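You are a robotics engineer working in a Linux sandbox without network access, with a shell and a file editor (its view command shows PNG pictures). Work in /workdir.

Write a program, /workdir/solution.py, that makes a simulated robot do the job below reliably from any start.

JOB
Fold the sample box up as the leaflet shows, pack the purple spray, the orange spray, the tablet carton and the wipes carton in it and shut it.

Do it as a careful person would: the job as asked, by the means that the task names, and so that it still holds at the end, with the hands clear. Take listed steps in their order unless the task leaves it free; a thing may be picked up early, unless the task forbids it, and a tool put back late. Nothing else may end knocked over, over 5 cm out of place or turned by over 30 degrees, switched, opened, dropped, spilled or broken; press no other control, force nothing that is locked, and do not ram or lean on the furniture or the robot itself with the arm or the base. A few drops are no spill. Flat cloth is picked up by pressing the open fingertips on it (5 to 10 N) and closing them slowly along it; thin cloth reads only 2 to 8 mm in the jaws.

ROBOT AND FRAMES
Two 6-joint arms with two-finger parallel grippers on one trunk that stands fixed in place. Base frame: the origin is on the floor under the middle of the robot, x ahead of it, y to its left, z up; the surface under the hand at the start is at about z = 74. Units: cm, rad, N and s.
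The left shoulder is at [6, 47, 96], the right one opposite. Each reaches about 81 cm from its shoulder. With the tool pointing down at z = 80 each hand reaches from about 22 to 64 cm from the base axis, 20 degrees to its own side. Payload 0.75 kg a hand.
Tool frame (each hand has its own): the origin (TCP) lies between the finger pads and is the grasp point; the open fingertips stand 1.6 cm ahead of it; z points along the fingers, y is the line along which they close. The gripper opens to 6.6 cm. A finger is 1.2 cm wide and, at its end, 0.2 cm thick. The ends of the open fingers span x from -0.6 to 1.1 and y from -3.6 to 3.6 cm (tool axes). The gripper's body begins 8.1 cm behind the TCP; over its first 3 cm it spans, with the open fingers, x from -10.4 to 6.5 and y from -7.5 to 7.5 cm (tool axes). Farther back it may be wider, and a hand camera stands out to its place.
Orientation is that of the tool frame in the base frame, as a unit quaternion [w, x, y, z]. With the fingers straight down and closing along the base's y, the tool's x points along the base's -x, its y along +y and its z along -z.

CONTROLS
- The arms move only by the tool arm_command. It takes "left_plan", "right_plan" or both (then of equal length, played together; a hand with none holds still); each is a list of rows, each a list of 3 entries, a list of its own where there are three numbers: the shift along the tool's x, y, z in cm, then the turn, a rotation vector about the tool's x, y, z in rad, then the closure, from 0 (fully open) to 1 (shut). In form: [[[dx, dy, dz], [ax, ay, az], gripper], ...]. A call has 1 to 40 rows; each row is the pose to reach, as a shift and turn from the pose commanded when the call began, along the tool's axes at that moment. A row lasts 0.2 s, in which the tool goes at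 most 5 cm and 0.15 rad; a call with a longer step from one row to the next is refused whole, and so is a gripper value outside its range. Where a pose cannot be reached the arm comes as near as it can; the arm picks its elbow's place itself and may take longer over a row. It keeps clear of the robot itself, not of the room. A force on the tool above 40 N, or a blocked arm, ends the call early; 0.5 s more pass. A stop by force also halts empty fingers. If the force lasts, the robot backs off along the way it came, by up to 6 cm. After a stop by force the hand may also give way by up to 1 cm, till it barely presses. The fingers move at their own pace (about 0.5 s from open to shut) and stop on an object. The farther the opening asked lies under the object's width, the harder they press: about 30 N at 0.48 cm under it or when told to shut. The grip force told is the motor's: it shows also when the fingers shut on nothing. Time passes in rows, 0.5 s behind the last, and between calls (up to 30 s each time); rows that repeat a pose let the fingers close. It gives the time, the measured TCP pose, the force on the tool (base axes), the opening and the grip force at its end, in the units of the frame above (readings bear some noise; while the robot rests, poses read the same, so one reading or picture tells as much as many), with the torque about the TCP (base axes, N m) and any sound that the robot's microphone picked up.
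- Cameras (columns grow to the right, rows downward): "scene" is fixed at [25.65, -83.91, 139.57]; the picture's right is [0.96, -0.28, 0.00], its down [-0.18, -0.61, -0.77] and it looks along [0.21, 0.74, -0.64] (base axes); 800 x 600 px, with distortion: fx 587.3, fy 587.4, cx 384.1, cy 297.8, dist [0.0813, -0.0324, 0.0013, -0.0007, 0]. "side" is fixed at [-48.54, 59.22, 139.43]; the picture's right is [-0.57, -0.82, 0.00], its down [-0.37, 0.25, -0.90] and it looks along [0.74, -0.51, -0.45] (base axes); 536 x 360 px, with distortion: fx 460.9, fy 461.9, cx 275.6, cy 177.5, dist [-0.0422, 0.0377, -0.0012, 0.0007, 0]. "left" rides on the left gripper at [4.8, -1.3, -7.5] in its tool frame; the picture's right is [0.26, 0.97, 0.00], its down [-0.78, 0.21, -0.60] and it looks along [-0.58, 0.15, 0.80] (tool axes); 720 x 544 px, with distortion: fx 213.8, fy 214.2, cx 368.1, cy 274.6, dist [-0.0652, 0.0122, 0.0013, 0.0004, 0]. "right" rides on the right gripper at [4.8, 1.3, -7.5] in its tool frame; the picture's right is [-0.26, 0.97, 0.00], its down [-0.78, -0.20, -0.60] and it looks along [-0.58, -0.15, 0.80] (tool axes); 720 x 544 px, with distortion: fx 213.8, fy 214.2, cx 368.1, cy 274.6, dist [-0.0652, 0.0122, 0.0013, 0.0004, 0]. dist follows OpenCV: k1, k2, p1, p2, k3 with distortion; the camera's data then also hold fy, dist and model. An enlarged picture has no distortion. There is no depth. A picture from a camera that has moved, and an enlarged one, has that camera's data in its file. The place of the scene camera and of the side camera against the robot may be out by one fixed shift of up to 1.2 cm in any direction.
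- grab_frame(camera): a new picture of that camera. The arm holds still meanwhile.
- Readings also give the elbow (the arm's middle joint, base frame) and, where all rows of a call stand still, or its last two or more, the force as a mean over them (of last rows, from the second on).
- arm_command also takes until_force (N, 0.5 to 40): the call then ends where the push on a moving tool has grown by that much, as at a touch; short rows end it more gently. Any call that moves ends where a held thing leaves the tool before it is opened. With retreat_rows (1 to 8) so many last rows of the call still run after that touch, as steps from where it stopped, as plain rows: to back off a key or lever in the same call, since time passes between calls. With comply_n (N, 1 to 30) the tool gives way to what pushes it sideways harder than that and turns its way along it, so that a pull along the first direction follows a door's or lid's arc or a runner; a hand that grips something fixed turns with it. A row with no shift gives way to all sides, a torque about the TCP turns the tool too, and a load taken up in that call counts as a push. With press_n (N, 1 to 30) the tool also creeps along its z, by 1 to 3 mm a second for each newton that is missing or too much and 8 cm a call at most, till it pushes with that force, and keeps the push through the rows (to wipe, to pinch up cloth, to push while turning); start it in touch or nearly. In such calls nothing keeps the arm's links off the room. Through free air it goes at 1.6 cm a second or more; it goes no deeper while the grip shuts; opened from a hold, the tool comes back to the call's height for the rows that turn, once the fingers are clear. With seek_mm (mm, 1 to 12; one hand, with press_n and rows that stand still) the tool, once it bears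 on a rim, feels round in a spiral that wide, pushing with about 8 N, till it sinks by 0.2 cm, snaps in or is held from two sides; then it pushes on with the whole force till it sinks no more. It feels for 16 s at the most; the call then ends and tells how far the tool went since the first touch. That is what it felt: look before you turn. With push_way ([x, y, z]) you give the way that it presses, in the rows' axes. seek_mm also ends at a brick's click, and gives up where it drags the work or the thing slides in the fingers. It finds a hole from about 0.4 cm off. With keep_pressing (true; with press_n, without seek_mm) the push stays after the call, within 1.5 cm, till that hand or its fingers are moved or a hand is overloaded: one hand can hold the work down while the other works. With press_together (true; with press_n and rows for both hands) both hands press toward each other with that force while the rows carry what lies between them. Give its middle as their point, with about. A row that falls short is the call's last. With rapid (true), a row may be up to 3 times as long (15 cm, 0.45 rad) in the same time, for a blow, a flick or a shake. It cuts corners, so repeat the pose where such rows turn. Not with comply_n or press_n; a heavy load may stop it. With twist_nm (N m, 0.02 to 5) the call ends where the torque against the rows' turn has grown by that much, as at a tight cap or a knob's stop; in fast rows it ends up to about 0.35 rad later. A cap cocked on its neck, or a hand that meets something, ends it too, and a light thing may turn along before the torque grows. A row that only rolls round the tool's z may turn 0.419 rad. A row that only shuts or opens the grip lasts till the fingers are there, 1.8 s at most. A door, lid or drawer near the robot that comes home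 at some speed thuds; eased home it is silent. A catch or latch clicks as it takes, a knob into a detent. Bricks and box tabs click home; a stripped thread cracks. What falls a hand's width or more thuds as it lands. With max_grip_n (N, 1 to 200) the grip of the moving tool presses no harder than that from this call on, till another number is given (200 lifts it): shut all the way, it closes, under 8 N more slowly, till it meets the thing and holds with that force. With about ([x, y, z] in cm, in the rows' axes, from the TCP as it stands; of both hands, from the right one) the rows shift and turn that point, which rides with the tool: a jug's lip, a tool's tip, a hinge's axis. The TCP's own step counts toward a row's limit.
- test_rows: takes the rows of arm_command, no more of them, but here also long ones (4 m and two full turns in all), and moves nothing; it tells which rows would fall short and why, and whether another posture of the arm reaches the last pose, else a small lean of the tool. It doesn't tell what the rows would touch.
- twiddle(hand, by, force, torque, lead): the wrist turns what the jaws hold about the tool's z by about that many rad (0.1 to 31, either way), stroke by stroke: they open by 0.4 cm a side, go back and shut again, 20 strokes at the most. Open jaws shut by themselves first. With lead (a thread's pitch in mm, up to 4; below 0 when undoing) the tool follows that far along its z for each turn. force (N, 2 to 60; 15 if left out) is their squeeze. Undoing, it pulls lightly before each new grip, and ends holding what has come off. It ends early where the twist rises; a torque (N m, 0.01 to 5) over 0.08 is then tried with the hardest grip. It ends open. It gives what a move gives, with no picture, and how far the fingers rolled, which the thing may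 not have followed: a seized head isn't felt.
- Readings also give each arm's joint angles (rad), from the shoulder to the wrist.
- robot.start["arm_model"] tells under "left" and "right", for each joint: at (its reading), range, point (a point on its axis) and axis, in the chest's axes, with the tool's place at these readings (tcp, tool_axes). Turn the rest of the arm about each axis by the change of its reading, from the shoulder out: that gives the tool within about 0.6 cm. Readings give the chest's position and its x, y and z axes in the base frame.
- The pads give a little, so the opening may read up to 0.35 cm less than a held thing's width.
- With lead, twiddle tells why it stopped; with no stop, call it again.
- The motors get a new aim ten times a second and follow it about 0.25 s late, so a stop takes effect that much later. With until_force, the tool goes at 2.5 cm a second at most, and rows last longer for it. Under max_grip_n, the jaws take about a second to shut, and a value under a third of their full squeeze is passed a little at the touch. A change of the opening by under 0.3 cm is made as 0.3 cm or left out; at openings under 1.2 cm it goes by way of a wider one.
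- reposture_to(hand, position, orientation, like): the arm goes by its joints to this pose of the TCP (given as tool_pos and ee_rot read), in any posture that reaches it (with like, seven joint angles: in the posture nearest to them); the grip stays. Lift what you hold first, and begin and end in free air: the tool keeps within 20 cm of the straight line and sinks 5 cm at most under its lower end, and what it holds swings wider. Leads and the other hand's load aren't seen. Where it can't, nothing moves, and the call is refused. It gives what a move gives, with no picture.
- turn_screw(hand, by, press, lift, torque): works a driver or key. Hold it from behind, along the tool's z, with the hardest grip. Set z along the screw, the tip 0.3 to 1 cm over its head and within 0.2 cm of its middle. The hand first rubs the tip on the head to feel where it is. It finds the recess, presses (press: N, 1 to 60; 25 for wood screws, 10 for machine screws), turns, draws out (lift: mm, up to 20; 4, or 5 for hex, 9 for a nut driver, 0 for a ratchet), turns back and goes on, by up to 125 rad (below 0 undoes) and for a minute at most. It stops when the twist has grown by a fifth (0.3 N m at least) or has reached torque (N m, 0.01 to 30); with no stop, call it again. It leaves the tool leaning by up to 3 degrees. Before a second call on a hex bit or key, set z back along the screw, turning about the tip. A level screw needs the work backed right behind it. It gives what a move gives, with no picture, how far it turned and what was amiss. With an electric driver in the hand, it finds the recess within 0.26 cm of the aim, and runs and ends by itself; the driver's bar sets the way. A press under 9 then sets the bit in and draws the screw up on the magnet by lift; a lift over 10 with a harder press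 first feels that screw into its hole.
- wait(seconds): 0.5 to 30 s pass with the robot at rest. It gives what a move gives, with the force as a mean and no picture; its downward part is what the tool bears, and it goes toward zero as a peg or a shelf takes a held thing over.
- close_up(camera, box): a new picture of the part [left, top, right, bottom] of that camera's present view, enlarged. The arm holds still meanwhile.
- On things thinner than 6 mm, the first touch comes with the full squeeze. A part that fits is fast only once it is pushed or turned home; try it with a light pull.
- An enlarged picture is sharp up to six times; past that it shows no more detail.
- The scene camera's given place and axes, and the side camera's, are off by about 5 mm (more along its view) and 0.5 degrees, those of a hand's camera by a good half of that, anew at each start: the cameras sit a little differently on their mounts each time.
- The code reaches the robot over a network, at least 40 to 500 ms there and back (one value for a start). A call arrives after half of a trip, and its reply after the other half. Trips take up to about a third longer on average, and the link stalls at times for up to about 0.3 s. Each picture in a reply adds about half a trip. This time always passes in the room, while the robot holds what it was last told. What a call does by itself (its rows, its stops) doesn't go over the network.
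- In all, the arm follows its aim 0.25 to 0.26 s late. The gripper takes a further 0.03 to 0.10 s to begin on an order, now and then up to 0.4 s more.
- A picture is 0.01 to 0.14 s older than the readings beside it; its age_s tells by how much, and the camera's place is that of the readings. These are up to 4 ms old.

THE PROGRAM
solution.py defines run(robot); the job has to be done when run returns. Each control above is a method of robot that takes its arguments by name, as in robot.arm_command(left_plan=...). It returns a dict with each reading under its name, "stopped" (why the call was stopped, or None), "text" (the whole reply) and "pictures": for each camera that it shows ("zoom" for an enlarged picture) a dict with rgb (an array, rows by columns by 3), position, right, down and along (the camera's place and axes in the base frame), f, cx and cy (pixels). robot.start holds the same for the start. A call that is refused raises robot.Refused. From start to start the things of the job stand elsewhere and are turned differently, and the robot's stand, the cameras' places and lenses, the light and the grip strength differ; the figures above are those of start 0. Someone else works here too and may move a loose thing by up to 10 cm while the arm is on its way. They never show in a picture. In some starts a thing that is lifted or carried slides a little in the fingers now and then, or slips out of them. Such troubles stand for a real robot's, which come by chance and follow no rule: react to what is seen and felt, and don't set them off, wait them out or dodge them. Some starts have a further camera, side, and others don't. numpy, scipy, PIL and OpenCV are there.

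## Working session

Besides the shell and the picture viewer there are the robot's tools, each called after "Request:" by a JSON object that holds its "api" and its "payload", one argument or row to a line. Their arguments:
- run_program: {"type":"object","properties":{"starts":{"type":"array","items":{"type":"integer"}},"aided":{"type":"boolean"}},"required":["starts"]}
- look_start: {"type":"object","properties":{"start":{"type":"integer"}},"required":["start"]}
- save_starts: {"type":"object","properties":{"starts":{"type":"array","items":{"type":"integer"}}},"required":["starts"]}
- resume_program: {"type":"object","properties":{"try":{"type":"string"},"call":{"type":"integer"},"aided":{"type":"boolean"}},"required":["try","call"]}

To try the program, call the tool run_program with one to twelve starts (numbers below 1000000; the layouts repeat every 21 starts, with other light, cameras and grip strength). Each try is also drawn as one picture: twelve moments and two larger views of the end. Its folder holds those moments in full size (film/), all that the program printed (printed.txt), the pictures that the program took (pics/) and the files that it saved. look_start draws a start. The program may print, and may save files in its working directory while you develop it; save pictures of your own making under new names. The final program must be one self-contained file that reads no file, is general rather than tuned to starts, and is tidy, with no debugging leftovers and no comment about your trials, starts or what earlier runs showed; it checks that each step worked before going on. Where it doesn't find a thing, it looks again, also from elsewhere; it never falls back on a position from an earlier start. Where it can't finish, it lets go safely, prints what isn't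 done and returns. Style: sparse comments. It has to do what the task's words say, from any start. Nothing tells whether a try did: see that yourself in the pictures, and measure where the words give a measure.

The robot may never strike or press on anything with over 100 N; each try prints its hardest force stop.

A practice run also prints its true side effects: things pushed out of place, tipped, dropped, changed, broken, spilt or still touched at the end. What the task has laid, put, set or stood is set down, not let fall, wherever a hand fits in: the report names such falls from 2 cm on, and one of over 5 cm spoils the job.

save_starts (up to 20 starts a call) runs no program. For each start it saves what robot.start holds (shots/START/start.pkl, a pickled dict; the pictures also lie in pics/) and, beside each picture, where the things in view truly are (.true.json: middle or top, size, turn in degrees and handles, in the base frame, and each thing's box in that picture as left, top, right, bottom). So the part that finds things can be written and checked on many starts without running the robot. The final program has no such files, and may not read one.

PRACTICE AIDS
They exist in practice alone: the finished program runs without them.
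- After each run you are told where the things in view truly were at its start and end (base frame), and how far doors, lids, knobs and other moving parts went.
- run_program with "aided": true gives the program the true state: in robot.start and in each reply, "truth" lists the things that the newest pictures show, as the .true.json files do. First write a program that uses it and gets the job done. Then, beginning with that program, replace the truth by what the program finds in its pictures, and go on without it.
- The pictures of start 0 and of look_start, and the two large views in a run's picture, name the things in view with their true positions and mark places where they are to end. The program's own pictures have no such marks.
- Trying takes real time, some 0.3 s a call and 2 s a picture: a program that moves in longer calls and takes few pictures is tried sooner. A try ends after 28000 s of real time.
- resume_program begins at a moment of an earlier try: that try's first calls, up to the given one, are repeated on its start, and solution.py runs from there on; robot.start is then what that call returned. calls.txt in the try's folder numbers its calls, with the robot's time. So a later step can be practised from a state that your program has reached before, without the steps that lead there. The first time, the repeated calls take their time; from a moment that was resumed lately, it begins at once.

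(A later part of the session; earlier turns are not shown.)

```bash
cd /workdir && cat src/i_work.py src/k_pack.py src/l_job.py
```

```text
# ---------------------------------------------------------------- working on the box

class Worker:
    """What folding and packing have in common: getting ready, pressing, moving the box and getting over a failed move."""

    def __init__(self, eyes):
        self.eyes, self.plan, self.body = eyes, eyes.plan, eyes.body
        self.chosen, self.worked = (HANDS[1], DOWN), []

    def see(self, hand, expected=()):
        """Look what has become of the creases that have been worked."""
        self.plan.box = self.plan.box.folded(dict(expected))
        self.eyes.look(hand, self.worked)
        self.worked = []

    def prepare(self, make_options, hands=HANDS, make_holds=lambda: None, unsure=()):
        """Choose how to work, move the box if that helps, come over the place and look once more, also at the creases unsure."""
        self.eyes.watch_goods()
        self.plan.barred = []
        for drags_left in range(3, -3, -1):
            choice = self.plan.choose(make_options(), hands, make_holds(), drags_left > 0)
            if choice.place is not self.plan.box:
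                self.drag(choice.place)
                continue
            before, self.chosen = self.plan.box, (choice.hand, choice.option.poses[0].R)
            if choice.hold:
                self.plan.come_over(other(choice.hand), choice.hold.poses[0])
            else:
                self.plan.park(other(choice.hand))
            self.plan.come_over(choice.hand, choice.option.poses[0])
            self.worked = list(unsure)
            self.see(choice.hand)
            if (np.linalg.norm(self.plan.box.origin - before.origin) < 1.0
                    and all(abs(self.plan.box.angles[name] - before.angles[name]) < 8 for name in unsure)):
                self.plan.come_over(choice.hand, choice.option.poses[0])
                if choice.hold:
                    self.plan.come_over(other(choice.hand), choice.hold.poses[0])
                return choice
        raise Trouble('the box does not stay where it is put')

    def attempt(self, action, *args):
        """Do a step; if it goes wrong, get both hands clear and look again."""
        try:
            return action(*args)
        except Trouble as why:
            print(why)
            self.plan.platform += 1.5 * ("robot's body" in str(why))
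            self.plan.caution = min(self.plan.caution + 0.7 * ('passed its limit' in str(why)), 4.0)
            self.plan.failed.append(self.chosen)
            for hand in (self.chosen[0], other(self.chosen[0])):
                self.get_clear(hand)
            self.see(self.chosen[0])

    def until(self, done, action, tries):
        self.plan.failed = []
        for _ in range(tries):
            if done():
                return True
            self.attempt(action)
        return done()

    def get_clear(self, hand):
        """Go back along the way that the hand has come, then up."""
        arm = self.body.arm[hand]
        trail = arm.trail
        for _ in range(4):
            self.body.rezero(hand)
            here = self.body.pose(hand)
            apart = [np.linalg.norm(a.p - here.p) + 10 * angle_between(a, here) for a in trail]
            trail = trail[:np.argmin(apart)] if trail else []
            back = [here] + [a._replace(w=max(a.w, here.w), push=np.multiply(a.push, 0.5)) for a in trail[::-2]]
            try:
                return self.body.move({hand: back + [lifted(back[-1], TABLE + self.plan.clear_height())]})
            except Trouble as why:
                print(why)
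            finally:
                arm.trail = []

    def come_down(self, hand, pose, stop=0.8):
        self.body.arm[hand].trail = []
        self.plan.go(hand, [self.plan.hover(pose), shifted(pose, UP * (stop + 1.5)), shifted(pose, UP * stop)], 3.0)

    def too_high(self, hand):
        """How much higher the fingertips are than they were asked to be."""
        want = self.body.arm[hand].want
        return hand_corners(self.body.pose(hand)._replace(w=want.w))[:, 2].min() - hand_corners(want)[:, 2].min()

    def astray(self, hand):
        """How far sideways the fingertips are from where they were asked to be."""
        here, want = self.body.pose(hand), self.body.arm[hand].want
        return (here.p - want.p + (here.R - want.R)[:, 2] * TIP_Z) * [1, 1, 0]

    def feel(self, hand, way):
        """Go that way, feel for what is under its end and shift the hand's next poses to suit."""
        self.plan.go(hand, [shifted(pose, 0) for pose in way] + [way[-1]._replace(push=-UP * 7)], step=0.5)
        note(f'   miss {hand} {self.too_high(hand):.2f} {self.astray(hand)[:2]}') #DEBUG
        if self.too_high(hand) > 0.75:
            raise Stopped(f'the {hand} hand has come down on something')
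        self.plan.nudge[hand] = np.clip(self.too_high(hand), -0.45, 0.45)

    def press(self, hand, pose, force, wide=None):
        """Press on the card under a pose; the hand may come down more widely open."""
        self.come_down(hand, wide or pose, 0.5 if wide else 0.8)
        self.feel(hand, [shifted(pose, UP * 0.3)] * 2 * bool(wide) + [pose])
        self.plan.go(hand, [pose._replace(push=-UP * force)], step=0.5)
        if self.too_high(hand) < -0.6:
            raise Stopped(f'there is no card under the {hand} hand')

    def hold_down(self, choice, force=HOLD_FORCE):
        self.press(other(choice.hand), choice.hold.poses[0], force)

    def let_up(self, hand):
        pose = self.body.arm[hand].want
        self.body.arm[hand].trail = []
        self.body.move({hand: [shifted(pose, UP * 0.6), lifted(pose, TABLE + self.plan.clear_height())]}, 3.0)
        self.body.arm[hand].trail = []

    def wall_grips(self, marks, tilt):
        """In a box that holds goods the fingers open less widely and stay higher up."""
        return wall_grips(marks, tilt, *(2.6, 2.8) * bool(self.plan.packed))

    def drag(self, place):
        """Move the box by a raised wall or, as long as there is none, by pressing on its floor."""
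        box, walls = self.plan.box, self.plan.raised_walls()
        grips = self.wall_grips(walls, -SPREAD * (box.angles['front'] > 80)) if walls else [
            Option((lean / 30) ** 2, [standing(UP * CARD, about(UP, spin) @ about(EY, lean) @ DOWN, 5.0)._replace(push=-UP * 9)], [{}])
            for spin, lean in itertools.product(range(0, 360, 45), LEANS)]
        options = [grip._replace(poses=[grip.poses[0], box.local_pose(place.poses(grip.poses)[0])]) for grip in grips]
        choice = self.plan.search(options, HANDS, None, [box], {})[1]
        if not choice:
            return self.plan.barred.append(place)
        hand, option, *_ = choice
        start, self.chosen = option.poses[0], (hand, option.poses[0].R)
        self.plan.park(other(hand))
        self.plan.come_over(hand, start)
        self.see(hand)
        self.plan.come_over(hand, start)
        end = self.plan.box.local_pose(place.poses([start])[0])
        if walls:
            self.worked = ['side' + option.team] if self.plan.box.angles['front'] < 80 else []
            self.come_down(hand, start)
            self.plan.go(hand, [start] + [start._replace(w=0.0)] * 2 + [end._replace(w=0.0)] * 2 + [end] * 2, 1.5, max_grip_n=200)
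        else:
            self.press(hand, start, 9)
            self.plan.go(hand, [end], step=1.0)
        self.plan.box = Box(place.x, place.y, place.yaw, self.plan.box.angles)
        self.let_up(hand)
        self.see(hand)
        note(f' drag {hand} to ({place.x:.1f},{place.y:.1f},{place.yaw:.0f})', ['side+', 'side-']) #DEBUG

    def pushes(self):
        return [Push(self.plan.box, lean, side, tilt).option((lean / 30) ** 2 + (tilt + 55) / 20)
                for lean in LEANS[:7] for side in (1, -1) for tilt in (-55, -45)]

    def tucks(self):
        return [Tuck(self.plan.box, lean, side, tilt).option((lean / 30) ** 2 + abs(tilt + 46) / 10)
                for lean in LEANS[:7] for side in (1, -1) for tilt in (-46, -54)]

    def place_box(self):
        """Move the box to where it can be both packed and shut."""
        reaches = [[Option((lean / 13) ** 2, [standing(np.array([0, -5.7, 0.85]), R)], [{}]) for lean, R in attitudes((0, 12, 24))]]
        reaches += [[Option((lean / 35) ** 2, [standing(np.array([x, 3.4, 0.85]), about(UP, spin) @ about(EY, lean) @ DOWN, 5.0)], [{}])
                     for spin in range(0, 360, 90) for lean in LEANS[:5]] for x in (-3.7, 3.7)]
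        self.eyes.watch_goods()
        self.plan.barred = []
        for _ in range(4):
            place = self.plan.choose(self.pushes(), ['right'], self.tucks(), besides=reaches).place
            if place is self.plan.box:
                break
            self.drag(place)


# ---------------------------------------------------------------- packing

Grip = namedtuple('Grip', 'spin lean along width')
WALLS = ['floor'] + SIDES + FORE_EARS + REAR_EARS + FRONT_CHAIN
ROLLS = (0, 10, -10, 20, -20)
WIDER, STOPOVER, SLOT = 0.55, 20, (8.2, 7.3, 6.95)


class Packer(Worker):
    def __init__(self, eyes):
        super().__init__(eyes)
        self.held = None

    def within(self, item, across, back, front):
        X, Y, _ = self.plan.box.local(item.points()).T
        return np.abs(X).max() < across and Y.min() > -back and Y.max() < front

    def stowed(self, item):
        """Whether it lies in the box, clear of where the lid's wings and flap go."""
        return self.within(item, 8.8, 9.2, 6.6)

    def others(self, kind):
        return [item for item in [*self.plan.goods.values(), *self.plan.contents()] if item.kind != kind]

    def neighbours(self, kind):
        """Points of the other goods, in the box's frame."""
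        return self.plan.box.local(np.vstack([NOTHING] + [item.points() for item in self.others(kind)]))

    def slots(self, kind):
        """(cost, item) for free places in the box: sprays across its back, cartons before them."""
        box, others = self.plan.box, self.others(kind)
        if Item(kind, 0, 0, 0).round:
            places = [(2 * (y + 5.7) + 0.1 * abs(x), x, y, yaw)
                      for x, y, yaw in itertools.product((0, -1.6, 1.6), np.arange(-5.7, 3.5, 0.25), (0, 180))]
        else:
            xs = (-4.8, -3.7, 3.7, 4.8) + (0,) * (len(self.plan.packed) > 2)
            places = [(0.6 * abs(y - 3.4) + 0.4 * abs(abs(x) - 3.7), x, y, yaw)
                      for x, y, yaw in itertools.product(xs, np.arange(4.4, -5.5, -0.25), range(0, 360, 90))]
        slots = [(cost, Item(kind, *box.world((x, y, 0))[:2], box.yaw + yaw)) for cost, x, y, yaw in sorted(places)]
        return [(cost, item) for cost, item in slots
                if self.within(item, *SLOT) and not any(item.meets(one, 0.2) for one in others)]

    def stopovers(self, kind):
        """(cost, item) for free places on the table, from where a thing can be taken with a better grip."""
        box, rest = self.plan.box, np.vstack(list(self.eyes.rest.values()))
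        taken = cKDTree(np.vstack([self.neighbours(kind), box.points(), box.local(rest)])[:, :2])
        return [(STOPOVER + 0.1 * abs(x - 42), Item(kind, x, y, yaw))
                for x, y in itertools.product((41, 44, 38, 47, 50, 53, 56), np.arange(-6, rest[:, 1].max(initial=15) - 3, 3))
                if taken.query(box.local((x, y, 0))[:2])[0] > 6.5 for yaw in range(0, 360, 30)]

    def priced(self, cost, poses, around, least=0.05, **more):
        """An option for poses that are given in the room, if the fingers stay clear of the points around."""
        poses = [self.plan.box.local_pose(pose) for pose in poses]
        gap = hand_gap(poses[-1], around[np.linalg.norm(around - poses[-1].p, axis=1) < 18])
        return [Option(cost + 4 * max(0.55 - gap, 0), poses, [{}] * len(poses), WALLS, **more)] * bool(gap > least)

    def surroundings(self, kind):
        walls = self.plan.box.points(WALLS[1:])
        return np.vstack([self.neighbours(kind), walls])

    def best(self, hand, options, far=WORK_X):
        """(cost, option) for the cheapest of the options that the hand can do."""
        plan = self.plan
        for cost, option, poses in plan.ranked(hand, options, [plan.box], 0):
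            if plan.clears_box(option) and all(plan.in_room(hand_corners(pose), far) for pose in plan.box.poses(poses)):
                return cost[0], option
        return np.inf, None

    def placing(self, hand, grip, slots, around):
        """(cost, option) for the best way to set down what is held with that grip."""
        options, tried = [], {}
        for cost, item in slots:
            for roll in ROLLS if item.round else (0,):
                if tried.setdefault((item.yaw, roll), 0) < 9 and cosd(roll) * cosd(grip.lean) > cosd(51):
                    found = self.priced(cost + (roll / 20) ** 2, [item.grasp(grip, WIDER, roll)], around, args=item)
                    options += found
                    tried[item.yaw, roll] += len(found)
        return self.best(hand, options)

    @staticmethod
    def approach(item, grip, roll):
        """The pose from which the thing is looked at and the one, with open fingers, in which it is taken."""
        pose = item.grasp(grip, 2.2, roll)
        return [lifted(shifted(pose, -pose.R[:, 2] * 8), TABLE + 6), pose]

    def picking(self, item):
        """The hand, and the option for it, with which a thing is best taken and then set down."""
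        around, slots, found = self.surroundings(item.kind), self.slots(item.kind), []
        far = max(WORK_X, item.points()[:, 0].max() + 1.5)
        spins, shifts = ((0, 180), (0,)) if item.round else (range(0, 360, 90), (0, -1.2, 1.2))
        for hand, spin, lean, along in itertools.product(HANDS, spins, LEANS + (46, -46, 50, -50), shifts):
            grip, options = Grip(spin, lean, along, item.kind.size[spin % 180 == 0]), []
            for roll in ROLLS:
                cost = ((lean / 35) ** 2 + 8 * (abs(lean) > 46) + abs(along) / 2 + 5 * (grip.width > 5)
                        + roll ** 2 / (10 if item.round else 40))
                options += self.priced(cost, self.approach(item, grip, roll), around, args=(grip, roll))
            cost, option = self.best(hand, options, far)
            found += [(cost, hand, option)] * bool(option)
        best = (np.inf, None, None)
        for cost, hand, option in sorted(found, key=lambda entry: entry[0]):
            if cost < best[0]:
                more = self.placing(hand, option.args[0], slots, around)[0]
                if more == np.inf and cost + STOPOVER < best[0]:
                    more = self.placing(hand, option.args[0], self.stopovers(item.kind), around)[0]
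                best = min(best, (cost + more, hand, option), key=lambda entry: entry[0])
        if not best[2]:
            raise Trouble(f'no hand can take the {item.kind.name}')
        return best[1:]

    @staticmethod
    def near(item, seen, distance):
        """seen, turned like item, if it is as good as the same."""
        if seen:
            turned = wrap(seen.yaw - item.yaw, 360 if item.round else 180)
            if np.hypot(seen.x - item.x, seen.y - item.y) < distance and abs(turned) < 14:
                return seen._replace(yaw=item.yaw + turned)

    def pick(self, kind):
        plan, go, local = self.plan, self.plan.go, self.plan.box.local_pose
        seen = self.eyes.locate(kind, HANDS[0])
        for _ in range(4):
            item = plan.goods[kind] = seen
            hand, option = self.picking(item)
            self.chosen = (hand, option.poses[0].R)
            plan.park(other(hand))
            plan.come_over(hand, option.poses[0])
            go(hand, option.poses[:1], 3.0)
            seen = spot([self.eyes.view(hand)], kind)
            note(f'pick {hand} {kind.name} {option.args}', item=seen or item) #DEBUG
            if item := self.near(item, seen, 1.5):
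                break
            seen = seen or self.eyes.locate(kind, hand)
        else:
            raise Trouble(f'the {kind.name} does not stay where it is')
        grip, roll = option.args
        above, pose = map(local, self.approach(item, grip, roll))
        self.body.arm[hand].trail = []
        go(hand, [above, shifted(pose, -pose.R[:, 2] * 2.5), pose], 1.5)
        seen = spot([self.eyes.view(hand)], kind)
        note(f'  between {bool(seen)}', item=seen or item) #DEBUG
        if not self.near(item, seen, 1.2):
            raise Stopped(f'the {kind.name} is not between the fingers')
        self.feel(hand, [shifted(pose, UP * (CARD - hand_corners(pose)[:, 2].min()))])
        go(hand, [pose] * 2 + [pose._replace(w=0.0)] * 6, max_grip_n=kind.squeeze)
        note(f'  gripped {self.body.opening(hand)} {self.body.squeeze(hand)}N {self.astray(hand)[:2]}', item=item) #DEBUG
        if not self.has(hand, kind, grip):
            go(hand, [pose] * 3)
            raise Stopped(f'the {kind.name} is not in the grip')
        taken, grip = self.body.pose(hand), grip._replace(along=grip.along + self.astray(hand) @ about(UP, item.yaw + grip.spin)[:, 0])
        self.held, self.body.load[hand] = (hand, kind, grip), (item.points() - taken.p) @ taken.R
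        del plan.goods[kind]
        go(hand, [shifted(pose, UP * 1.5)], 0.7)
        self.body.arm[hand].trail = []

    def has(self, hand, kind, grip):
        return -0.8 < self.body.opening(hand) - grip.width < 0.45

    def forget_load(self):
        self.held, self.body.load = None, {}

    def put(self, in_box=True):
        plan, (hand, kind, grip) = self.plan, self.held
        around = self.surroundings(kind)
        option = self.placing(hand, grip, self.slots(kind) * in_box, around)[1] or self.placing(hand, grip, self.stopovers(kind), around)[1]
        if not option:
            raise Trouble(f'there is no place for the {kind.name}')
        pose, self.chosen = option.poses[0], (hand, option.poses[0].R)
        # a carton is pushed back against the sprays, to leave room for the lid's flap
        back = max(plan.box.local(option.args.points())[:, 1].max() - 5.4, 0) * self.within(option.args, *SLOT)
        plan.come_over(hand, pose)
        self.see(hand)
        plan.come_over(hand, pose)
        if not self.has(*self.held):
            return
        note(f'put {plan.box.local(option.args.origin)} {wrap(option.args.yaw - plan.box.yaw):.0f} cost {option.cost:.1f} op {self.body.opening(hand)}', item=option.args) #DEBUG
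        self.come_down(hand, pose)
        pose = shifted(pose, -EY * back)
        plan.go(hand, [shifted(pose, UP * 0.5)], step=0.4)
        off = self.astray(hand) @ plan.box.R
        pose = shifted(pose, -np.clip(off, -0.7, 0.7) * (np.abs(off) > 0.3))
        plan.go(hand, [shifted(pose, UP * 0.3), pose, pose._replace(push=-UP * 4)], step=0.4)
        note(f'  down {self.too_high(hand):.2f} off {off[:2]} {(self.astray(hand) @ plan.box.R)[:2]} op {self.body.opening(hand)}', item=option.args) #DEBUG
        if self.too_high(hand) > 1.5:
            raise Stopped(f'the {kind.name} has come down on something')
        self.forget_load()
        pose = pose._replace(w=min(self.body.opening(hand) + WIDER + 0.15, OPEN))
        self.body.arm[hand].want = self.body.arm[hand].want._replace(w=pose.w)
        plan.go(hand, [pose._replace(push=-UP * 2)] * 4 + [pose, shifted(pose, UP * 3)], step=0.8)
        plan.go(hand, [lifted(pose, 9.0)._replace(w=OPEN)], 3.0, max_grip_n=200)
        self.body.arm[hand].trail = []

    def check(self, kind, hand):
        """Look where a thing lies; tells whether it is packed."""
        plan, item = self.plan, self.eyes.locate(kind, hand)
        plan.packed.pop(kind, None)
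        plan.goods.pop(kind, None)
        if self.stowed(item):
            plan.packed[kind] = plan.box.local(item.origin), item.yaw - plan.box.yaw
        else:
            plan.goods[kind] = item
        note(f'  check {kind.name} {self.stowed(item)} {self.plan.box.local(item.origin)} {wrap(item.yaw - self.plan.box.yaw):.0f}', item=item) #DEBUG
        return kind in plan.packed

    def pack_one(self, kind):
        self.plan.failed, fallen = [], False
        for _ in range(16):
            if self.held and not self.has(*self.held):
                print(f'the {kind.name} has slipped out of the fingers')
                self.forget_load()
                self.get_clear(self.chosen[0])
                fallen = True
            elif self.held:
                self.attempt(self.put)
            elif self.check(kind, self.chosen[0]) and not fallen:
                return
            else:
                fallen = False
                self.attempt(self.place_box)
                self.attempt(self.pick, kind)
        raise Trouble(f'the {kind.name} is not packed')

    def pack(self):
        for kind in KINDS * 2:
            self.pack_one(kind)


# ---------------------------------------------------------------- the job

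def give_up(packer):
    """Set down what is held and take both hands off the work."""
    try:
        if packer.held and packer.has(*packer.held):
            packer.put(in_box=False)
        for hand in HANDS if packer.plan.box else ():
            packer.get_clear(hand)
            packer.plan.park(hand)
    except Trouble as why:
        print(why)


def run(robot):
    eyes = Eyes(Planner(Body(robot)))
    folder, packer = Folder(eyes), Packer(eyes)
    steps = [('finding the box', eyes.survey), ('folding it', folder.fold), ('packing it', packer.pack), ('shutting it', folder.shut)]
    for index, (_, step) in enumerate(steps):
        try:
            step()
        except Exception as why:
            import traceback; note('CRASH ' + traceback.format_exc()) if not isinstance(why, Trouble) else 0 #DEBUG
            print(f"{why}; not done: {', '.join(name for name, _ in steps[index:])}")
            return give_up(packer)
    print('the box is folded, packed and shut')
```

```bash
cd /workdir && cat src/j_fold.py src/e_goods.py
```

```text
# ---------------------------------------------------------------- folding

class Folder(Worker):
    lid_home, pushed = False, 0

    def angle(self, *names):
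        return sum(self.plan.box.angles[name] for name in names)

    @staticmethod
    def ears(side):
        return ['fore ear' + side[-1], 'rear ear' + side[-1]]

    def stroke(self, name, spots, goal):
        """Roll a flap toward the angle goal, as far as one stroke goes."""
        def options():
            strokes = [Stroke(self.plan.box, [name], goal, along) for along in spots]
            return [stroke.option(0.1 * rank + (lean / (12 if stroke.flat else 30)) ** 2, lean, side)
                    for rank, stroke in enumerate(strokes) for lean in LEANS for side in (1, -1)]

        hand, option, *_ = self.prepare(options)
        dip, go = (-3.0, -3.7, -2.3)[len(self.plan.failed) % 3], self.plan.go
        stroke = Stroke(self.plan.box, [name], goal, *option.args, dip)
        peak = self.plan.peak(hand, self.plan.box.poses([stroke.pressed(*key) for key in stroke.course]))
        stroke.extra = np.clip(33 - self.plan.caution - peak, -5, 6)
        self.worked = [name] + self.ears(name) * bool(name in SIDES and stroke.bent > 135)
        note(f'stroke {hand} {name} {option.args} plan {stroke.bent:.0f} peak {peak:.0f} dip {dip}') #DEBUG
        (self.peel if stroke.flat else self.roll_on)(hand, stroke)
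        note(f'  op {self.body.opening(hand)}({stroke.course[-1][2]:.2f}) {self.body.squeeze(hand):.0f}N', [name]) #DEBUG
        self.body.arm[hand].want = self.body.arm[hand].want._replace(w=self.body.opening(hand))
        go(hand, stroke.way_out(self.body.opening(hand)), max_grip_n=200)
        self.let_up(hand)
        self.see(hand, {name: max(rest_of(stroke.bent), stroke.start)})
        if self.angle(name) < min(stroke.start + 3, 7):
            self.plan.failed.append(self.chosen)
        return stroke.bent

    def peel(self, hand, stroke):
        """The outer fingertip slides along the table into the flat flap's edge; the hand rolls once the grip has built up."""
        self.come_down(hand, stroke.beside(0.7))
        self.feel(hand, [stroke.beside(0.7)])
        stroke.foot = stroke.foot - stroke.out * 0.4
        self.plan.go(hand, [stroke.beside(gap, 2) for gap in (1.1, 0, 0)] + [stroke.pressed(0, stroke.level, OPEN)], step=0.4)
        self.plan.go(hand, [stroke.pressed(*key)._replace(w=stroke.lengths[0] - 0.2) for key in stroke.course[:1] * 9 + stroke.course],
                     max_grip_n=min(12.5, 0.62 * (PIN_FORCE - 1 + stroke.extra)))

    def roll_on(self, hand, stroke):
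        """The outer finger comes under the raised flap; the grip is light till the flap stands steeply between the fingers."""
        near = stroke.pose(stroke.level, stroke.course[0][2] + 0.2)
        self.press(hand, near, PIN_FORCE + stroke.extra, stroke.pose(stroke.level, OPEN))
        # as the jaws close about their middle, the pin takes the card along
        stroke.foot = stroke.foot + stroke.out * 0.1
        early = [stroke.pressed(*key, 0.6) for key in stroke.course if key[0] - key[1] < 70]
        late = [stroke.pressed(*key, 0.2) for key in stroke.course[len(early):]]
        for poses, grip in ((early[:1] * 7 + early, 5.5), (late, 28)):
            if poses:
                self.plan.go(hand, poses, max_grip_n=grip)

    def raise_flap(self, name, spots, low, high):
        """Bend a crease farther and farther till it rests between low and high degrees."""
        wanted, self.plan.failed, utmost = (low + high) / 2, [], 0
        goal = min(wanted / SET + YIELD, MOST_BENT - 6)
        for _ in range(14):
            if self.angle(name) >= low or utmost == 2:
                break
            if (self.attempt(self.stroke, name, spots, goal) or 0) > goal - 3:
                utmost += goal == MOST_BENT
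                goal = min(goal + (wanted - self.angle(name)) / SET, MOST_BENT)
        if self.angle(name) < low - 15:
            raise Trouble(f'the {name} does not stay up')

    def sweep_ear(self, ear):
        """One hand holds the floor down while the other takes the ear round."""
        def options():
            return [option for heading, lean, tilt, side in itertools.product((0, 15, 30, 45), (14, 24, 34, 42), (0, 12), (1, -1))
                    for option in Sweep(ear, heading, lean, tilt, side).options(self.plan.box, ((lean - 30) / 12) ** 2 + abs(heading - 20) / 30)]

        end = PANELS[ear].out[1]
        spots = [(0, -end * 4), (-np.sign(PANELS[ear].hinge[0]) * 4, -end * 3), (0, -end * 7), (0, 0)]
        choice = self.prepare(options, HANDS, lambda: floor_holds(spots), [ear])
        before, self.worked = self.plan.box, [PANELS[ear].parent, ear]
        angles, poses = choice.option.args.course(before, 22)
        note(f'sweep {choice.hand} {ear} cost {choice.option.cost:.2f} h{choice.option.args.heading} {np.degrees(np.arctan(choice.option.args.slant))}', [ear, PANELS[ear].parent]) #DEBUG
        self.hold_down(choice)
        self.come_down(choice.hand, poses[0], 0.3)
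        self.plan.go(choice.hand, poses, step=1.0)
        note('  bent', self.worked) #DEBUG
        self.plan.go(choice.hand, [pose for pose, angle in zip(poses, angles) if angle > 72][::-1], step=1.5)
        self.let_up(choice.hand)
        self.let_up(other(choice.hand))
        self.see(choice.hand, {ear: 90})
        if np.linalg.norm(self.plan.box.origin - before.origin) > 1.2 or abs(self.plan.box.yaw - before.yaw) > 4:
            raise Stopped(f'the box has slid while the {ear} was folded')
        return True

    def fold_ear(self, ear):
        """An ear that has only caught on the floor looks folded too, so it counts only after a clean sweep."""
        self.plan.failed, sweeps = [], 0
        for _ in range(8):
            if self.attempt(self.sweep_ear, ear):
                sweeps += 1
                if self.angle(ear) > (84, 80, 70)[min(sweeps, 3) - 1]:
                    return
        raise Trouble(f'the {ear} does not stay in')

    def straighten(self, side, tilt):
        """Pinch a side wall, with the fingers leaning inward by tilt."""
        hand, option, *_ = self.prepare(lambda: self.wall_grips(side[-1], tilt))
        grip, self.worked = option.poses[0], [side] + self.ears(side) * bool(self.angle('front') < 80)
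        note(f'straighten {hand} {side}') #DEBUG
        self.come_down(hand, grip)
        self.plan.go(hand, [grip, grip._replace(w=0.0), grip._replace(w=0.0), grip], max_grip_n=200)
        self.let_up(hand)
        note('  eased', SIDES + WINGS) #DEBUG
        self.see(hand, {side: 89 + 0.7 * min(tilt, 0)})

    def prise_front(self):
        """One hand lifts the box by a side wall, so that the other gets a finger under the front flap."""
        def options():
            return [Prise(along * sign, lean, side).option((lean / 30) ** 2 + (8 - along) / 3, mark)
                    for mark, sign in (('+', 1), ('-', -1)) for along in (8.0, 2.5) for lean in LEANS[:7] for side in (1, -1)]

        choice = self.prepare(options, HANDS, lambda: wall_grips('+-', 0))
        hand, holder, poses, go = choice.hand, other(choice.hand), choice.option.args.poses, self.plan.go
        self.worked = FRONT_CHAIN + SIDES
        note(f'prise {hand} {choice.hold.team} {choice.option.args.along} {choice.option.args.lean}') #DEBUG
        self.come_down(hand, poses[0])
        go(hand, poses[:1])
        grip = choice.hold.poses[0]
        self.come_down(holder, grip)
        shut = grip._replace(w=0.0)
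        go(holder, [grip, shut, shut, shifted(shut, UP * 2.8)], step=1.0, max_grip_n=200)
        go(hand, poses[1:2], step=0.7)
        go(holder, [shut, shut._replace(push=-UP * 14)], step=1.0)
        note('  down', FRONT_CHAIN + SIDES) #DEBUG
        go(hand, poses[2:], step=1.0)
        note('  up', FRONT_CHAIN + SIDES + FORE_EARS) #DEBUG
        go(hand, poses[-2:4:-1] + [shifted(poses[5], EY * 2.5)], step=1.5)
        self.let_up(hand)
        go(holder, [shut, grip, grip])
        self.let_up(holder)
        self.see(hand, {'front': rest_of(58)})

    def roll_front(self):
        """Take the front wall up and the inner wall over, and press it down till its tabs click."""
        def options():
            return [Roll(self.plan.box, 0, lean, side).option((lean / 30) ** 2) for lean in LEANS for side in (1, -1)]

        choice = self.prepare(options, HANDS, lambda: floor_holds([(0, -3), (0, -5.5), (4, -3), (-4, -3)]))
        hand, chosen, go, self.body.clicks = choice.hand, choice.option.args, self.plan.go, 0
        roll = Roll(self.plan.box, chosen.along, chosen.lean, chosen.side)
        self.worked = FRONT_CHAIN + SIDES
        note(f'roll {hand} {chosen.lean}') #DEBUG
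        self.hold_down(choice, PIN_FORCE)
        self.come_down(hand, roll.poses[0])
        for first in range(2, len(roll.poses), 5):
            go(hand, roll.poses[first:first + 5], step=1.0, max_grip_n=30)
            note(f'  op {self.body.opening(hand)} {self.body.squeeze(hand):.0f}N', FRONT_CHAIN) #DEBUG
        for _ in range(3):
            # rolling the pinch back lifts the tabs off the floor, on which they would jam
            go(hand, [roll.pinch(6)] * 4 + [roll.pinch(tilt) for tilt in (3, 0, -3, -5, -5)], max_grip_n=200)
            note(f'  pinch op {self.body.opening(hand)} {self.body.squeeze(hand):.0f}N', FRONT_CHAIN) #DEBUG
            if self.body.opening(hand) < 1.25:
                break
            go(hand, [roll.pinch(-5, w=2.6)] * 2 + [roll.pinch(6, w=2.6)])
        go(hand, [roll.pinch(0), roll.pinch(4)])
        go(hand, [roll.pinch(4)] * 3, max_grip_n=10)
        for force, depth in ((13, 0), (17, 0.3), (19, 0.7), (19, 1.2)):
            go(hand, [shifted(roll.pinch(4), -UP * depth)._replace(push=-UP * force)] * 2)
            note(f'  seat op {self.body.opening(hand)} clicks {self.body.clicks}', FRONT_CHAIN) #DEBUG
            if self.body.clicks >= 2:
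                self.worked = []
                self.plan.box = self.plan.box.folded({**LOCKED, **dict.fromkeys(SIDES + FORE_EARS, 90.0)})
                break
        go(hand, [shifted(roll.pinch(4, w=2.4), -UP * depth)] * 2, max_grip_n=200)
        self.let_up(hand)
        self.let_up(other(hand))
        self.see(hand, {'front': 50, 'rim': 54, 'inner': 59} if self.worked else {})

    def front_locked(self):
        return self.body.clicks >= 2 and self.angle('front') > 84 and self.angle('rim', 'inner') > 160

    def close_front(self):
        for side in SIDES:
            if self.angle(side) < 86:
                self.attempt(self.straighten, side, 3)
        if self.angle('front') < 12:
            self.prise_front()
        else:
            self.roll_front()

    def spread_sides(self, degrees):
        """The lid's wings would land on side walls that lean inward."""
        for side in SIDES:
            self.attempt(self.straighten, side, -degrees)

    def lift_lid(self):
        """Bend the back wall's crease, so that it is the first to give when the lid is pushed."""
        def options():
            return [Lift(self.plan.box, mark, side, top, top - less).option(((88 - top) / scale) ** 2 + (top - less) / 30)
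                    for mark, side, top, less in itertools.product('+-', (1, -1), (88, 78, 68), (62, 54, 46))]

        def holds():
            ways, where = (wall_holds, self.plan.box) if self.plan.packed else (floor_holds, [(0, -2), (-5, -1), (5, -1), (-5.5, 2), (5.5, 2)])
            return [hold._replace(team=top) for top in (88, 78, 68) for hold in ways(where, [{}, {'back': top, 'lid': 5}, {}])]

        scale = 8 if self.angle('back') < 10 else 2.5
        choice = self.prepare(options, HANDS, holds)
        hand, go = choice.hand, self.plan.go
        lift, self.worked = Lift(self.plan.box, *choice.option.args), ['back', 'lid']
        note(f'lift {hand} {lift.args}') #DEBUG
        self.hold_down(choice)
        grip = shifted(lift.poses[0], 0)
        self.come_down(hand, grip._replace(w=2.5))
        go(hand, [grip._replace(w=2.5)] + [grip] * 5, max_grip_n=12)
        go(hand, lift.poses, step=1.5)
        note(f'  top op {self.body.opening(hand)}', self.worked + WINGS + REAR_EARS) #DEBUG
        loose = shifted(lift.poses[10], 0)._replace(w=2.5)
        go(hand, lift.poses[:9:-1], step=1.5)
        go(hand, [loose, loose, shifted(loose, -loose.R[:, 2] * 4)], step=1.5, max_grip_n=200)
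        self.plan.box = self.plan.box.folded({'back': rest_of(lift.args[2]) - 15})
        self.let_up(hand)
        self.let_up(other(hand))
        self.see(hand)

    def push_lid(self):
        """The right hand takes the lid over and then backs the box; the left one tucks the flap in and presses the lid home."""
        choice = self.prepare(self.pushes, ['right'], self.tucks)
        go, chosen, tuck, poses = self.plan.go, choice.option.args, choice.hold.args, self.plan.box.poses
        push, self.worked = Push(self.plan.box, chosen.lean, chosen.side, chosen.tilt), LID_CHAIN
        note(f'push {chosen.lean} {chosen.tilt} {tuck.lean} {tuck.tilt}', self.worked + WINGS + REAR_EARS) #DEBUG
        self.hold_down(choice)
        self.come_down('right', push.first)
        self.pushed += 1
        go('right', push.sweep(push.start, Push.AJAR), step=1.5)
        ajar = self.plan.box.folded(lid_state(Push.AJAR))
        gain = sum(view.cover(ajar) - view.cover(self.plan.box) for view in map(self.eyes.view, [*self.eyes.fixed, *HANDS]))
        note(f'  ajar {gain:.0f}', self.worked + WINGS + SIDES) #DEBUG
        if push.start < 90 and gain < 0:
            raise Stopped('the lid has not come over')
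        self.plan.box = self.plan.box.folded({name: max(rest_of(ajar.angles[name]), self.angle(name)) for name in ('back', 'lid')})
        go('left', [shifted(tuck.rim, UP * 0.4), shifted(tuck.rim, [0, 3.5, 2.0]), tuck.ready])
        self.plan.nudge['left'] = 0.0
        go('left', tuck.catch, step=1.0)
        go('right', [push.place((-5.0, 12.0), -32, 0.0), push.behind(1.5, 8.0), push.behind(1.5), push.behind(0.3)], step=1.5)
        note('  caught', self.worked) #DEBUG
        trim = np.zeros(3)
        for keys in (tuck.keys[1:3], tuck.keys[3:]):
            way = [tuck.pose(*key) for key in keys]
            for _ in range(3):
                self.body.move({'left': poses([pose._replace(p=pose.p + trim) for pose in way]),
                                'right': poses([push.behind(0.15, force=3.5)])}, step=0.5)
                way = way[-1:]
                short = np.minimum(way[0].p - self.plan.box.local(self.body.pose('left').p), 0) * [0, 1, 1]
                note(f'  tuck {short}', self.worked) #DEBUG
                if short.min() > -0.25:
                    break
                trim = trim + 0.7 * short
        self.body.move({'left': poses([tuck.on_lid(total, 4) for total in (169, 171, 174)]), 'right': poses([push.behind(0.3)])}, step=0.5)
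        note('  rolled', self.worked) #DEBUG
        go('left', [tuck.on_lid(180, 7)], step=1.0)
        go('left', [tuck.on_lid(182, 12)] * 2)
        note(f'  pressed {self.too_high("left"):.2f}', self.worked + WINGS) #DEBUG
        self.lid_home = abs(self.too_high('left')) < 0.7
        go('right', [push.behind(2.0), push.behind(4.0, 14.0)])
        go('left', [tuck.on_lid(180), tuck.on_lid(180, gap=7)], step=1.0)
        self.plan.box = self.plan.box.folded({**lid_state(180), 'flap': 86})
        for hand in HANDS:
            self.plan.park(hand)
        self.body.read(self.body.robot.wait(seconds=10))
        self.worked = ['lid']
        self.see('left')

    def fold(self):
        """The leaflet's steps up to the open box."""
        for side in SIDES:
            self.raise_flap(side, (0, 3, -3, 5.5, -5.5), 87, 101)
        for ear in FORE_EARS + REAR_EARS:
            self.fold_ear(ear)
        if not self.until(self.front_locked, self.close_front, 8):
            raise Trouble('the front wall does not lock')
        for wing in WINGS:
            self.raise_flap(wing, (0, 2, -2), 87, 99)
        # a flap that springs back this far rubs on the front wall, which is what keeps the lid shut
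        self.raise_flap('flap', (0, 3, -3), 54, 68)
        self.spread_sides(SPREAD)
        self.until(lambda: self.angle('back', 'lid') > 20, self.lift_lid, 4)
        if self.angle('back', 'lid') < 15:
            raise Trouble('the back wall does not stay up')

    def close_lid(self):
        self.worked = LID_CHAIN
        self.see(HANDS[0])
        if self.angle('back', 'lid') < 15:
            return self.lift_lid()
        if self.pushed:
            self.spread_sides(SPREAD + 3 * min(self.pushed, 2))
        self.push_lid()

    def shut(self):
        if not self.until(lambda: self.lid_home and self.angle('back', 'lid') > 175, self.close_lid, 7):
            raise Trouble('the lid does not stay shut')


# ---------------------------------------------------------------- the goods

Kind = namedtuple('Kind', 'name colour size grasp squeeze')
KINDS = [Kind('purple spray', 'purple', (11.6, 3.1, 3.1), -2.2, 18), Kind('orange spray', 'orange', (11.6, 3.1, 3.1), -2.2, 18),
         Kind('tablet carton', 'green', (6.0, 4.0, 2.2), 0.0, 8), Kind('wipes carton', 'blue', (6.0, 4.5, 2.0), 0.0, 8)]
# log(red / green) and log(blue / green)
PALETTE = {'white': (0, 0), 'card': (0.18, -0.22), 'wall': (-0.17, 0.08), 'teal': (-0.6, 0.04), 'yellow': (0.04, -0.4),
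           'orange': (0.4, -0.48), 'purple': (0.1, 0.28), 'green': (-0.36, -0.2), 'blue': (-0.34, 0.34), 'salmon': (0.21, -0.1)}
SHADE = {name: index + 1 for index, name in enumerate(PALETTE)}
BLURRED = [('blue', 'wall'), ('green', 'wall'), ('green', 'teal'), ('orange', 'yellow'), ('yellow', 'orange'), ('white', 'wall'),
           ('salmon', 'card'), ('salmon', 'white')]
WORTH = np.pad([[(1.5 if drawn == seen else 0 if (drawn, seen) in BLURRED else -0.6) * (0.4 if drawn == 'white' else 1)
                 for seen in PALETTE] for drawn in PALETTE], (1, 0))


def rod(start, end, radius, count=2):
    return np.array([(x, radius * cosd(a), 1.55 + radius * sind(a)) for x in np.linspace(start, end, count) for a in range(0, 360, 30)])


@functools.cache
def parts_of(kind):
    """(corners, shade) of the convex parts that show; x runs along the thing from its middle, z up from its underside."""
    length, width, height = kind.size
    if width == height:
        cuts, shades = (-5.7, -3.8, -3.55, -1.5, -0.6, 0.35), ('yellow', kind.colour, 'white', kind.colour, 'yellow')
        return [(rod(a, b, 1.3 if shade == 'yellow' else 1.5), SHADE[shade]) for a, b, shade in zip(cuts, cuts[1:], shades)] + [
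            (rod(1.2, 5.4, 0.8), SHADE['purple' if kind.colour == 'purple' else 'salmon'])]
    return [(block((-length / 2, length / 2), (-width / 2, width / 2), (0, height)), SHADE[kind.colour]),
            (block((-2.5, 2.5), (-0.35 * width, 0.35 * width), (height,)), SHADE['white'])]


@functools.cache
def cloud_of(kind):
    length, width, height = kind.size
    if width == height:
        return np.vstack([rod(-5.8, 0.6, 1.55, 10), rod(1.2, 5.8, 1.05, 7)])
    return block(np.linspace(-length, length, 11) / 2, np.linspace(-width, width, 8) / 2, (0, height / 2, height))


class Item(namedtuple('Item', 'kind x y yaw')):
    """One of the goods where it lies: on the table, the rest or the box's floor, which are all within 3 mm of BASE."""
    BASE = TABLE + CARD

    @property
    def round(self):
        return self.kind.size[1] == self.kind.size[2]

    @property
    def origin(self):
        return np.array([self.x, self.y, self.BASE])

    def world(self, points):
        return np.asarray(points) @ about(UP, self.yaw).T + self.origin

    def points(self):
        return self.world(cloud_of(self.kind))

    def ground(self):
        """The item and, under a spray, its part of the rest."""
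        return np.vstack([self.points(), self.world(block(range(-6, 7), (-3.3, -2, 2, 3.3)[:4 * self.round], (0.3,)).reshape(-1, 3))])

    def meets(self, item, margin):
        outlines = [((a.x, a.y), np.add(a.kind.size[:2], margin).tolist(), a.yaw) for a in (self, item)]
        return cv2.rotatedRectangleIntersection(*outlines)[0] > 0

    def grasp(self, grip, wider, roll=0):
        """The pose that takes it with that grip, rolled about its middle."""
        middle = UP * self.kind.size[2] / 2
        pose = standing(np.array([grip.along, 0, 0.85]), about(EY, grip.lean) @ DOWN, min(grip.width + wider, OPEN))
        R = about(UP, self.yaw + grip.spin) @ about(EX, roll)
        return Pose(self.world(middle + EX * self.kind.grasp) + R @ (pose.p - middle), R @ pose.R, pose.w)


def shades_of(view):
    """For each pixel the nearest colour of the palette; 0 where it is dark or hidden."""
    if view.shades is None:
        red, green, blue = np.moveaxis(np.log(view.rgb + 0.1), 2, 0)
        nearest = np.argmin([(red - green - a) ** 2 + (blue - green - b) ** 2 for a, b in PALETTE.values()], axis=0) + 1
        nearest[(nearest == SHADE['salmon']) & (view.rgb[..., 0] < 0.7)] = SHADE['card']
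        view.shades = (nearest * (view.free > 0.5) * (view.rgb.max(2) > np.where(nearest > SHADE['teal'], 0.22, DARK))).astype('u1')
    return view.shades


def likeness(view, item):
    """The areas (cm2) of the item that the picture bears out less those that it belies, and both together."""
    shades, depth = shades_of(view), (item.origin - view.t) @ view.R[:, 2]
    parts = sorted(((item.world(corners), shade) for corners, shade in parts_of(item.kind)),
                   key=lambda part: -np.linalg.norm(part[0].mean(0) - view.t))
    outlines = [view.pixels(corners) for corners, _ in parts]
    (left, top), (right, bottom) = np.clip([np.vstack(outlines).min(0), np.vstack(outlines).max(0) + 2], 0, shades.shape[::-1]).astype(int)
    if depth < 6 or left == right or top == bottom:
        return np.zeros(2)
    drawn = np.zeros((bottom - top, right - left), 'u1')
    for outline, (_, shade) in zip(outlines, parts):
        cv2.fillConvexPoly(drawn, cv2.convexHull(((outline - [left, top]) * 16).astype('i4')), shade, shift=4)
    worth = WORTH[drawn, shades[top:bottom, left:right]]
    return np.array([worth.sum(), np.abs(worth).sum()]) * (depth / view.f[0]) ** 2 * depth / np.linalg.norm(item.origin - view.t)


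def spot(views, kind):
    """The thing of that kind where the pictures show it, or None."""
    def score(place):
        return sum(max(likeness(view, Item(kind, *place))[0], -2) for view in views)

    seeds = []
    for view in views:
        _, _, stats, middles = cv2.connectedComponentsWithStats((shades_of(view) == SHADE[kind.colour]).astype('u1'))
        for index in 1 + np.argsort(-stats[1:, cv2.CC_STAT_AREA])[:6]:
            ray = view.R @ [*(middles[index] - view.c) / view.f, 1]
            x, y, _ = view.t + ray * (TABLE + 2 - view.t[2]) / min(ray[2], -0.01)
            if stats[index, cv2.CC_STAT_AREA] > 8 and 12 < x < 90 and abs(y) < 50:
                seeds.append((x, y))
    if not seeds:
        return None
    behind = 1.0 if kind.grasp else 0.0
    found = [climb(score, max(((x + behind * cosd(yaw), y + behind * sind(yaw), yaw) for x, y in seeds), key=score),
                   np.diag([1.0, 1.0, 12]), 2) for yaw in range(0, 360, 30)]
    item = Item(kind, *climb(score, max(found, key=lambda entry: entry[1])[0], np.diag([0.2, 0.2, 3]), 2)[0])
    return item if any(good > 6 and good > 0.5 * both for good, both in (likeness(view, item) for view in views)) else None
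```

```bash
cd /workdir && d=runs/104_start57; tail -5 $d/calls.txt | cut -c1-200; tail -4 $d/log.txt; cat $d/printed.txt | tail; ls -la --time-style=full-iso $d $d/pics | tail -32; for i in 56 58 59; do ls -la --time-style=full-iso runs/104_start$i/log.txt runs/104_start$i/calls.txt runs/104_start$i/solution.py; done
```

```text
107 146.0 s grab_frame
108 147.2 s reposture_to
109 147.4 s test_rows
110 151.1 s arm_command
111 152.8 s close_up
  93  126    register 1263 1.00
  97  131    register 1192 1.00
 101  137    register 1209 1.00
 107  146    register 758 0.97
-rw-r--r-- 1 agent agent    275 1970-01-01 00:00:00.000000000 +0000 053_left.json
-rw-r--r-- 1 agent agent 461479 1970-01-01 00:00:00.000000000 +0000 053_left.png
-rw-r--r-- 1 agent agent    274 1970-01-01 00:00:00.000000000 +0000 058_left.json
-rw-r--r-- 1 agent agent 487680 1970-01-01 00:00:00.000000000 +0000 058_left.png
-rw-r--r-- 1 agent agent    274 1970-01-01 00:00:00.000000000 +0000 063_left.json
-rw-r--r-- 1 agent agent 474006 1970-01-01 00:00:00.000000000 +0000 063_left.png
-rw-r--r-- 1 agent agent    273 1970-01-01 00:00:00.000000000 +0000 068_left.json
-rw-r--r-- 1 agent agent 499368 1970-01-01 00:00:00.000000000 +0000 068_left.png
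-rw-r--r-- 1 agent agent    273 1970-01-01 00:00:00.000000000 +0000 076_right.json
-rw-r--r-- 1 agent agent 602227 1970-01-01 00:00:00.000000000 +0000 076_right.png
-rw-r--r-- 1 agent agent    274 1970-01-01 00:00:00.000000000 +0000 081_right.json
-rw-r--r-- 1 agent agent 568250 1970-01-01 00:00:00.000000000 +0000 081_right.png
-rw-r--r-- 1 agent agent    270 1970-01-01 00:00:00.000000000 +0000 086_right.json
-rw-r--r-- 1 agent agent 592987 1970-01-01 00:00:00.000000000 +0000 086_right.png
-rw-r--r-- 1 agent agent    277 1970-01-01 00:00:00.000000000 +0000 091_right.json
-rw-r--r-- 1 agent agent 571881 1970-01-01 00:00:00.000000000 +0000 091_right.png
-rw-r--r-- 1 agent agent    279 1970-01-01 00:00:00.000000000 +0000 096_right.json
-rw-r--r-- 1 agent agent 590431 1970-01-01 00:00:00.000000000 +0000 096_right.png
-rw-r--r-- 1 agent agent    277 1970-01-01 00:00:00.000000000 +0000 100_right.json
-rw-r--r-- 1 agent agent 587146 1970-01-01 00:00:00.000000000 +0000 100_right.png
-rw-r--r-- 1 agent agent    273 1970-01-01 00:00:00.000000000 +0000 105_right.json
-rw-r--r-- 1 agent agent 564915 1970-01-01 00:00:00.000000000 +0000 105_right.png
-rw-r--r-- 1 agent agent    276 1970-01-01 00:00:00.000000000 +0000 112_right.json
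-rw-r--r-- 1 agent agent 559576 1970-01-01 00:00:00.000000000 +0000 112_right.png
-rw-r--r-- 1 agent agent    275 1970-01-01 00:00:00.000000000 +0000 117_right.json
-rw-r--r-- 1 agent agent 591812 1970-01-01 00:00:00.000000000 +0000 117_right.png
-rw-r--r-- 1 agent agent    274 1970-01-01 00:00:00.000000000 +0000 121_right.json
-rw-r--r-- 1 agent agent 567872 1970-01-01 00:00:00.000000000 +0000 121_right.png
-rw-r--r-- 1 agent agent    270 1970-01-01 00:00:00.000000000 +0000 128_right.json
-rw-r--r-- 1 agent agent 577087 1970-01-01 00:00:00.000000000 +0000 128_right.png
-rw-r--r-- 1 agent agent    195 1970-01-01 00:00:00.000000000 +0000 133_zoom.json
-rw-r--r-- 1 agent agent 667334 1970-01-01 00:00:00.000000000 +0000 133_zoom.png
-rw-r--r-- 1 agent agent  32986 1970-01-01 00:00:00.000000000 +0000 runs/104_start56/calls.txt
-rw-r--r-- 1 agent agent  16370 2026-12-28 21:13:15.024668796 +0000 runs/104_start56/log.txt
-rw-r--r-- 1 agent agent 131436 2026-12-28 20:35:16.073386064 +0000 runs/104_start56/solution.py
-rw-r--r-- 1 agent agent  34584 1970-01-01 00:00:00.000000000 +0000 runs/104_start58/calls.txt
-rw-r--r-- 1 agent agent  16588 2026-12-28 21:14:34.544605083 +0000 runs/104_start58/log.txt
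-rw-r--r-- 1 agent agent 131436 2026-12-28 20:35:00.306412636 +0000 runs/104_start58/solution.py
-rw-r--r-- 1 agent agent  33643 1970-01-01 00:00:00.000000000 +0000 runs/104_start59/calls.txt
-rw-r--r-- 1 agent agent  16649 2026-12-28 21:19:13.270513323 +0000 runs/104_start59/log.txt
-rw-r--r-- 1 agent agent 131436 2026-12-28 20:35:01.443724070 +0000 runs/104_start59/solution.py
```

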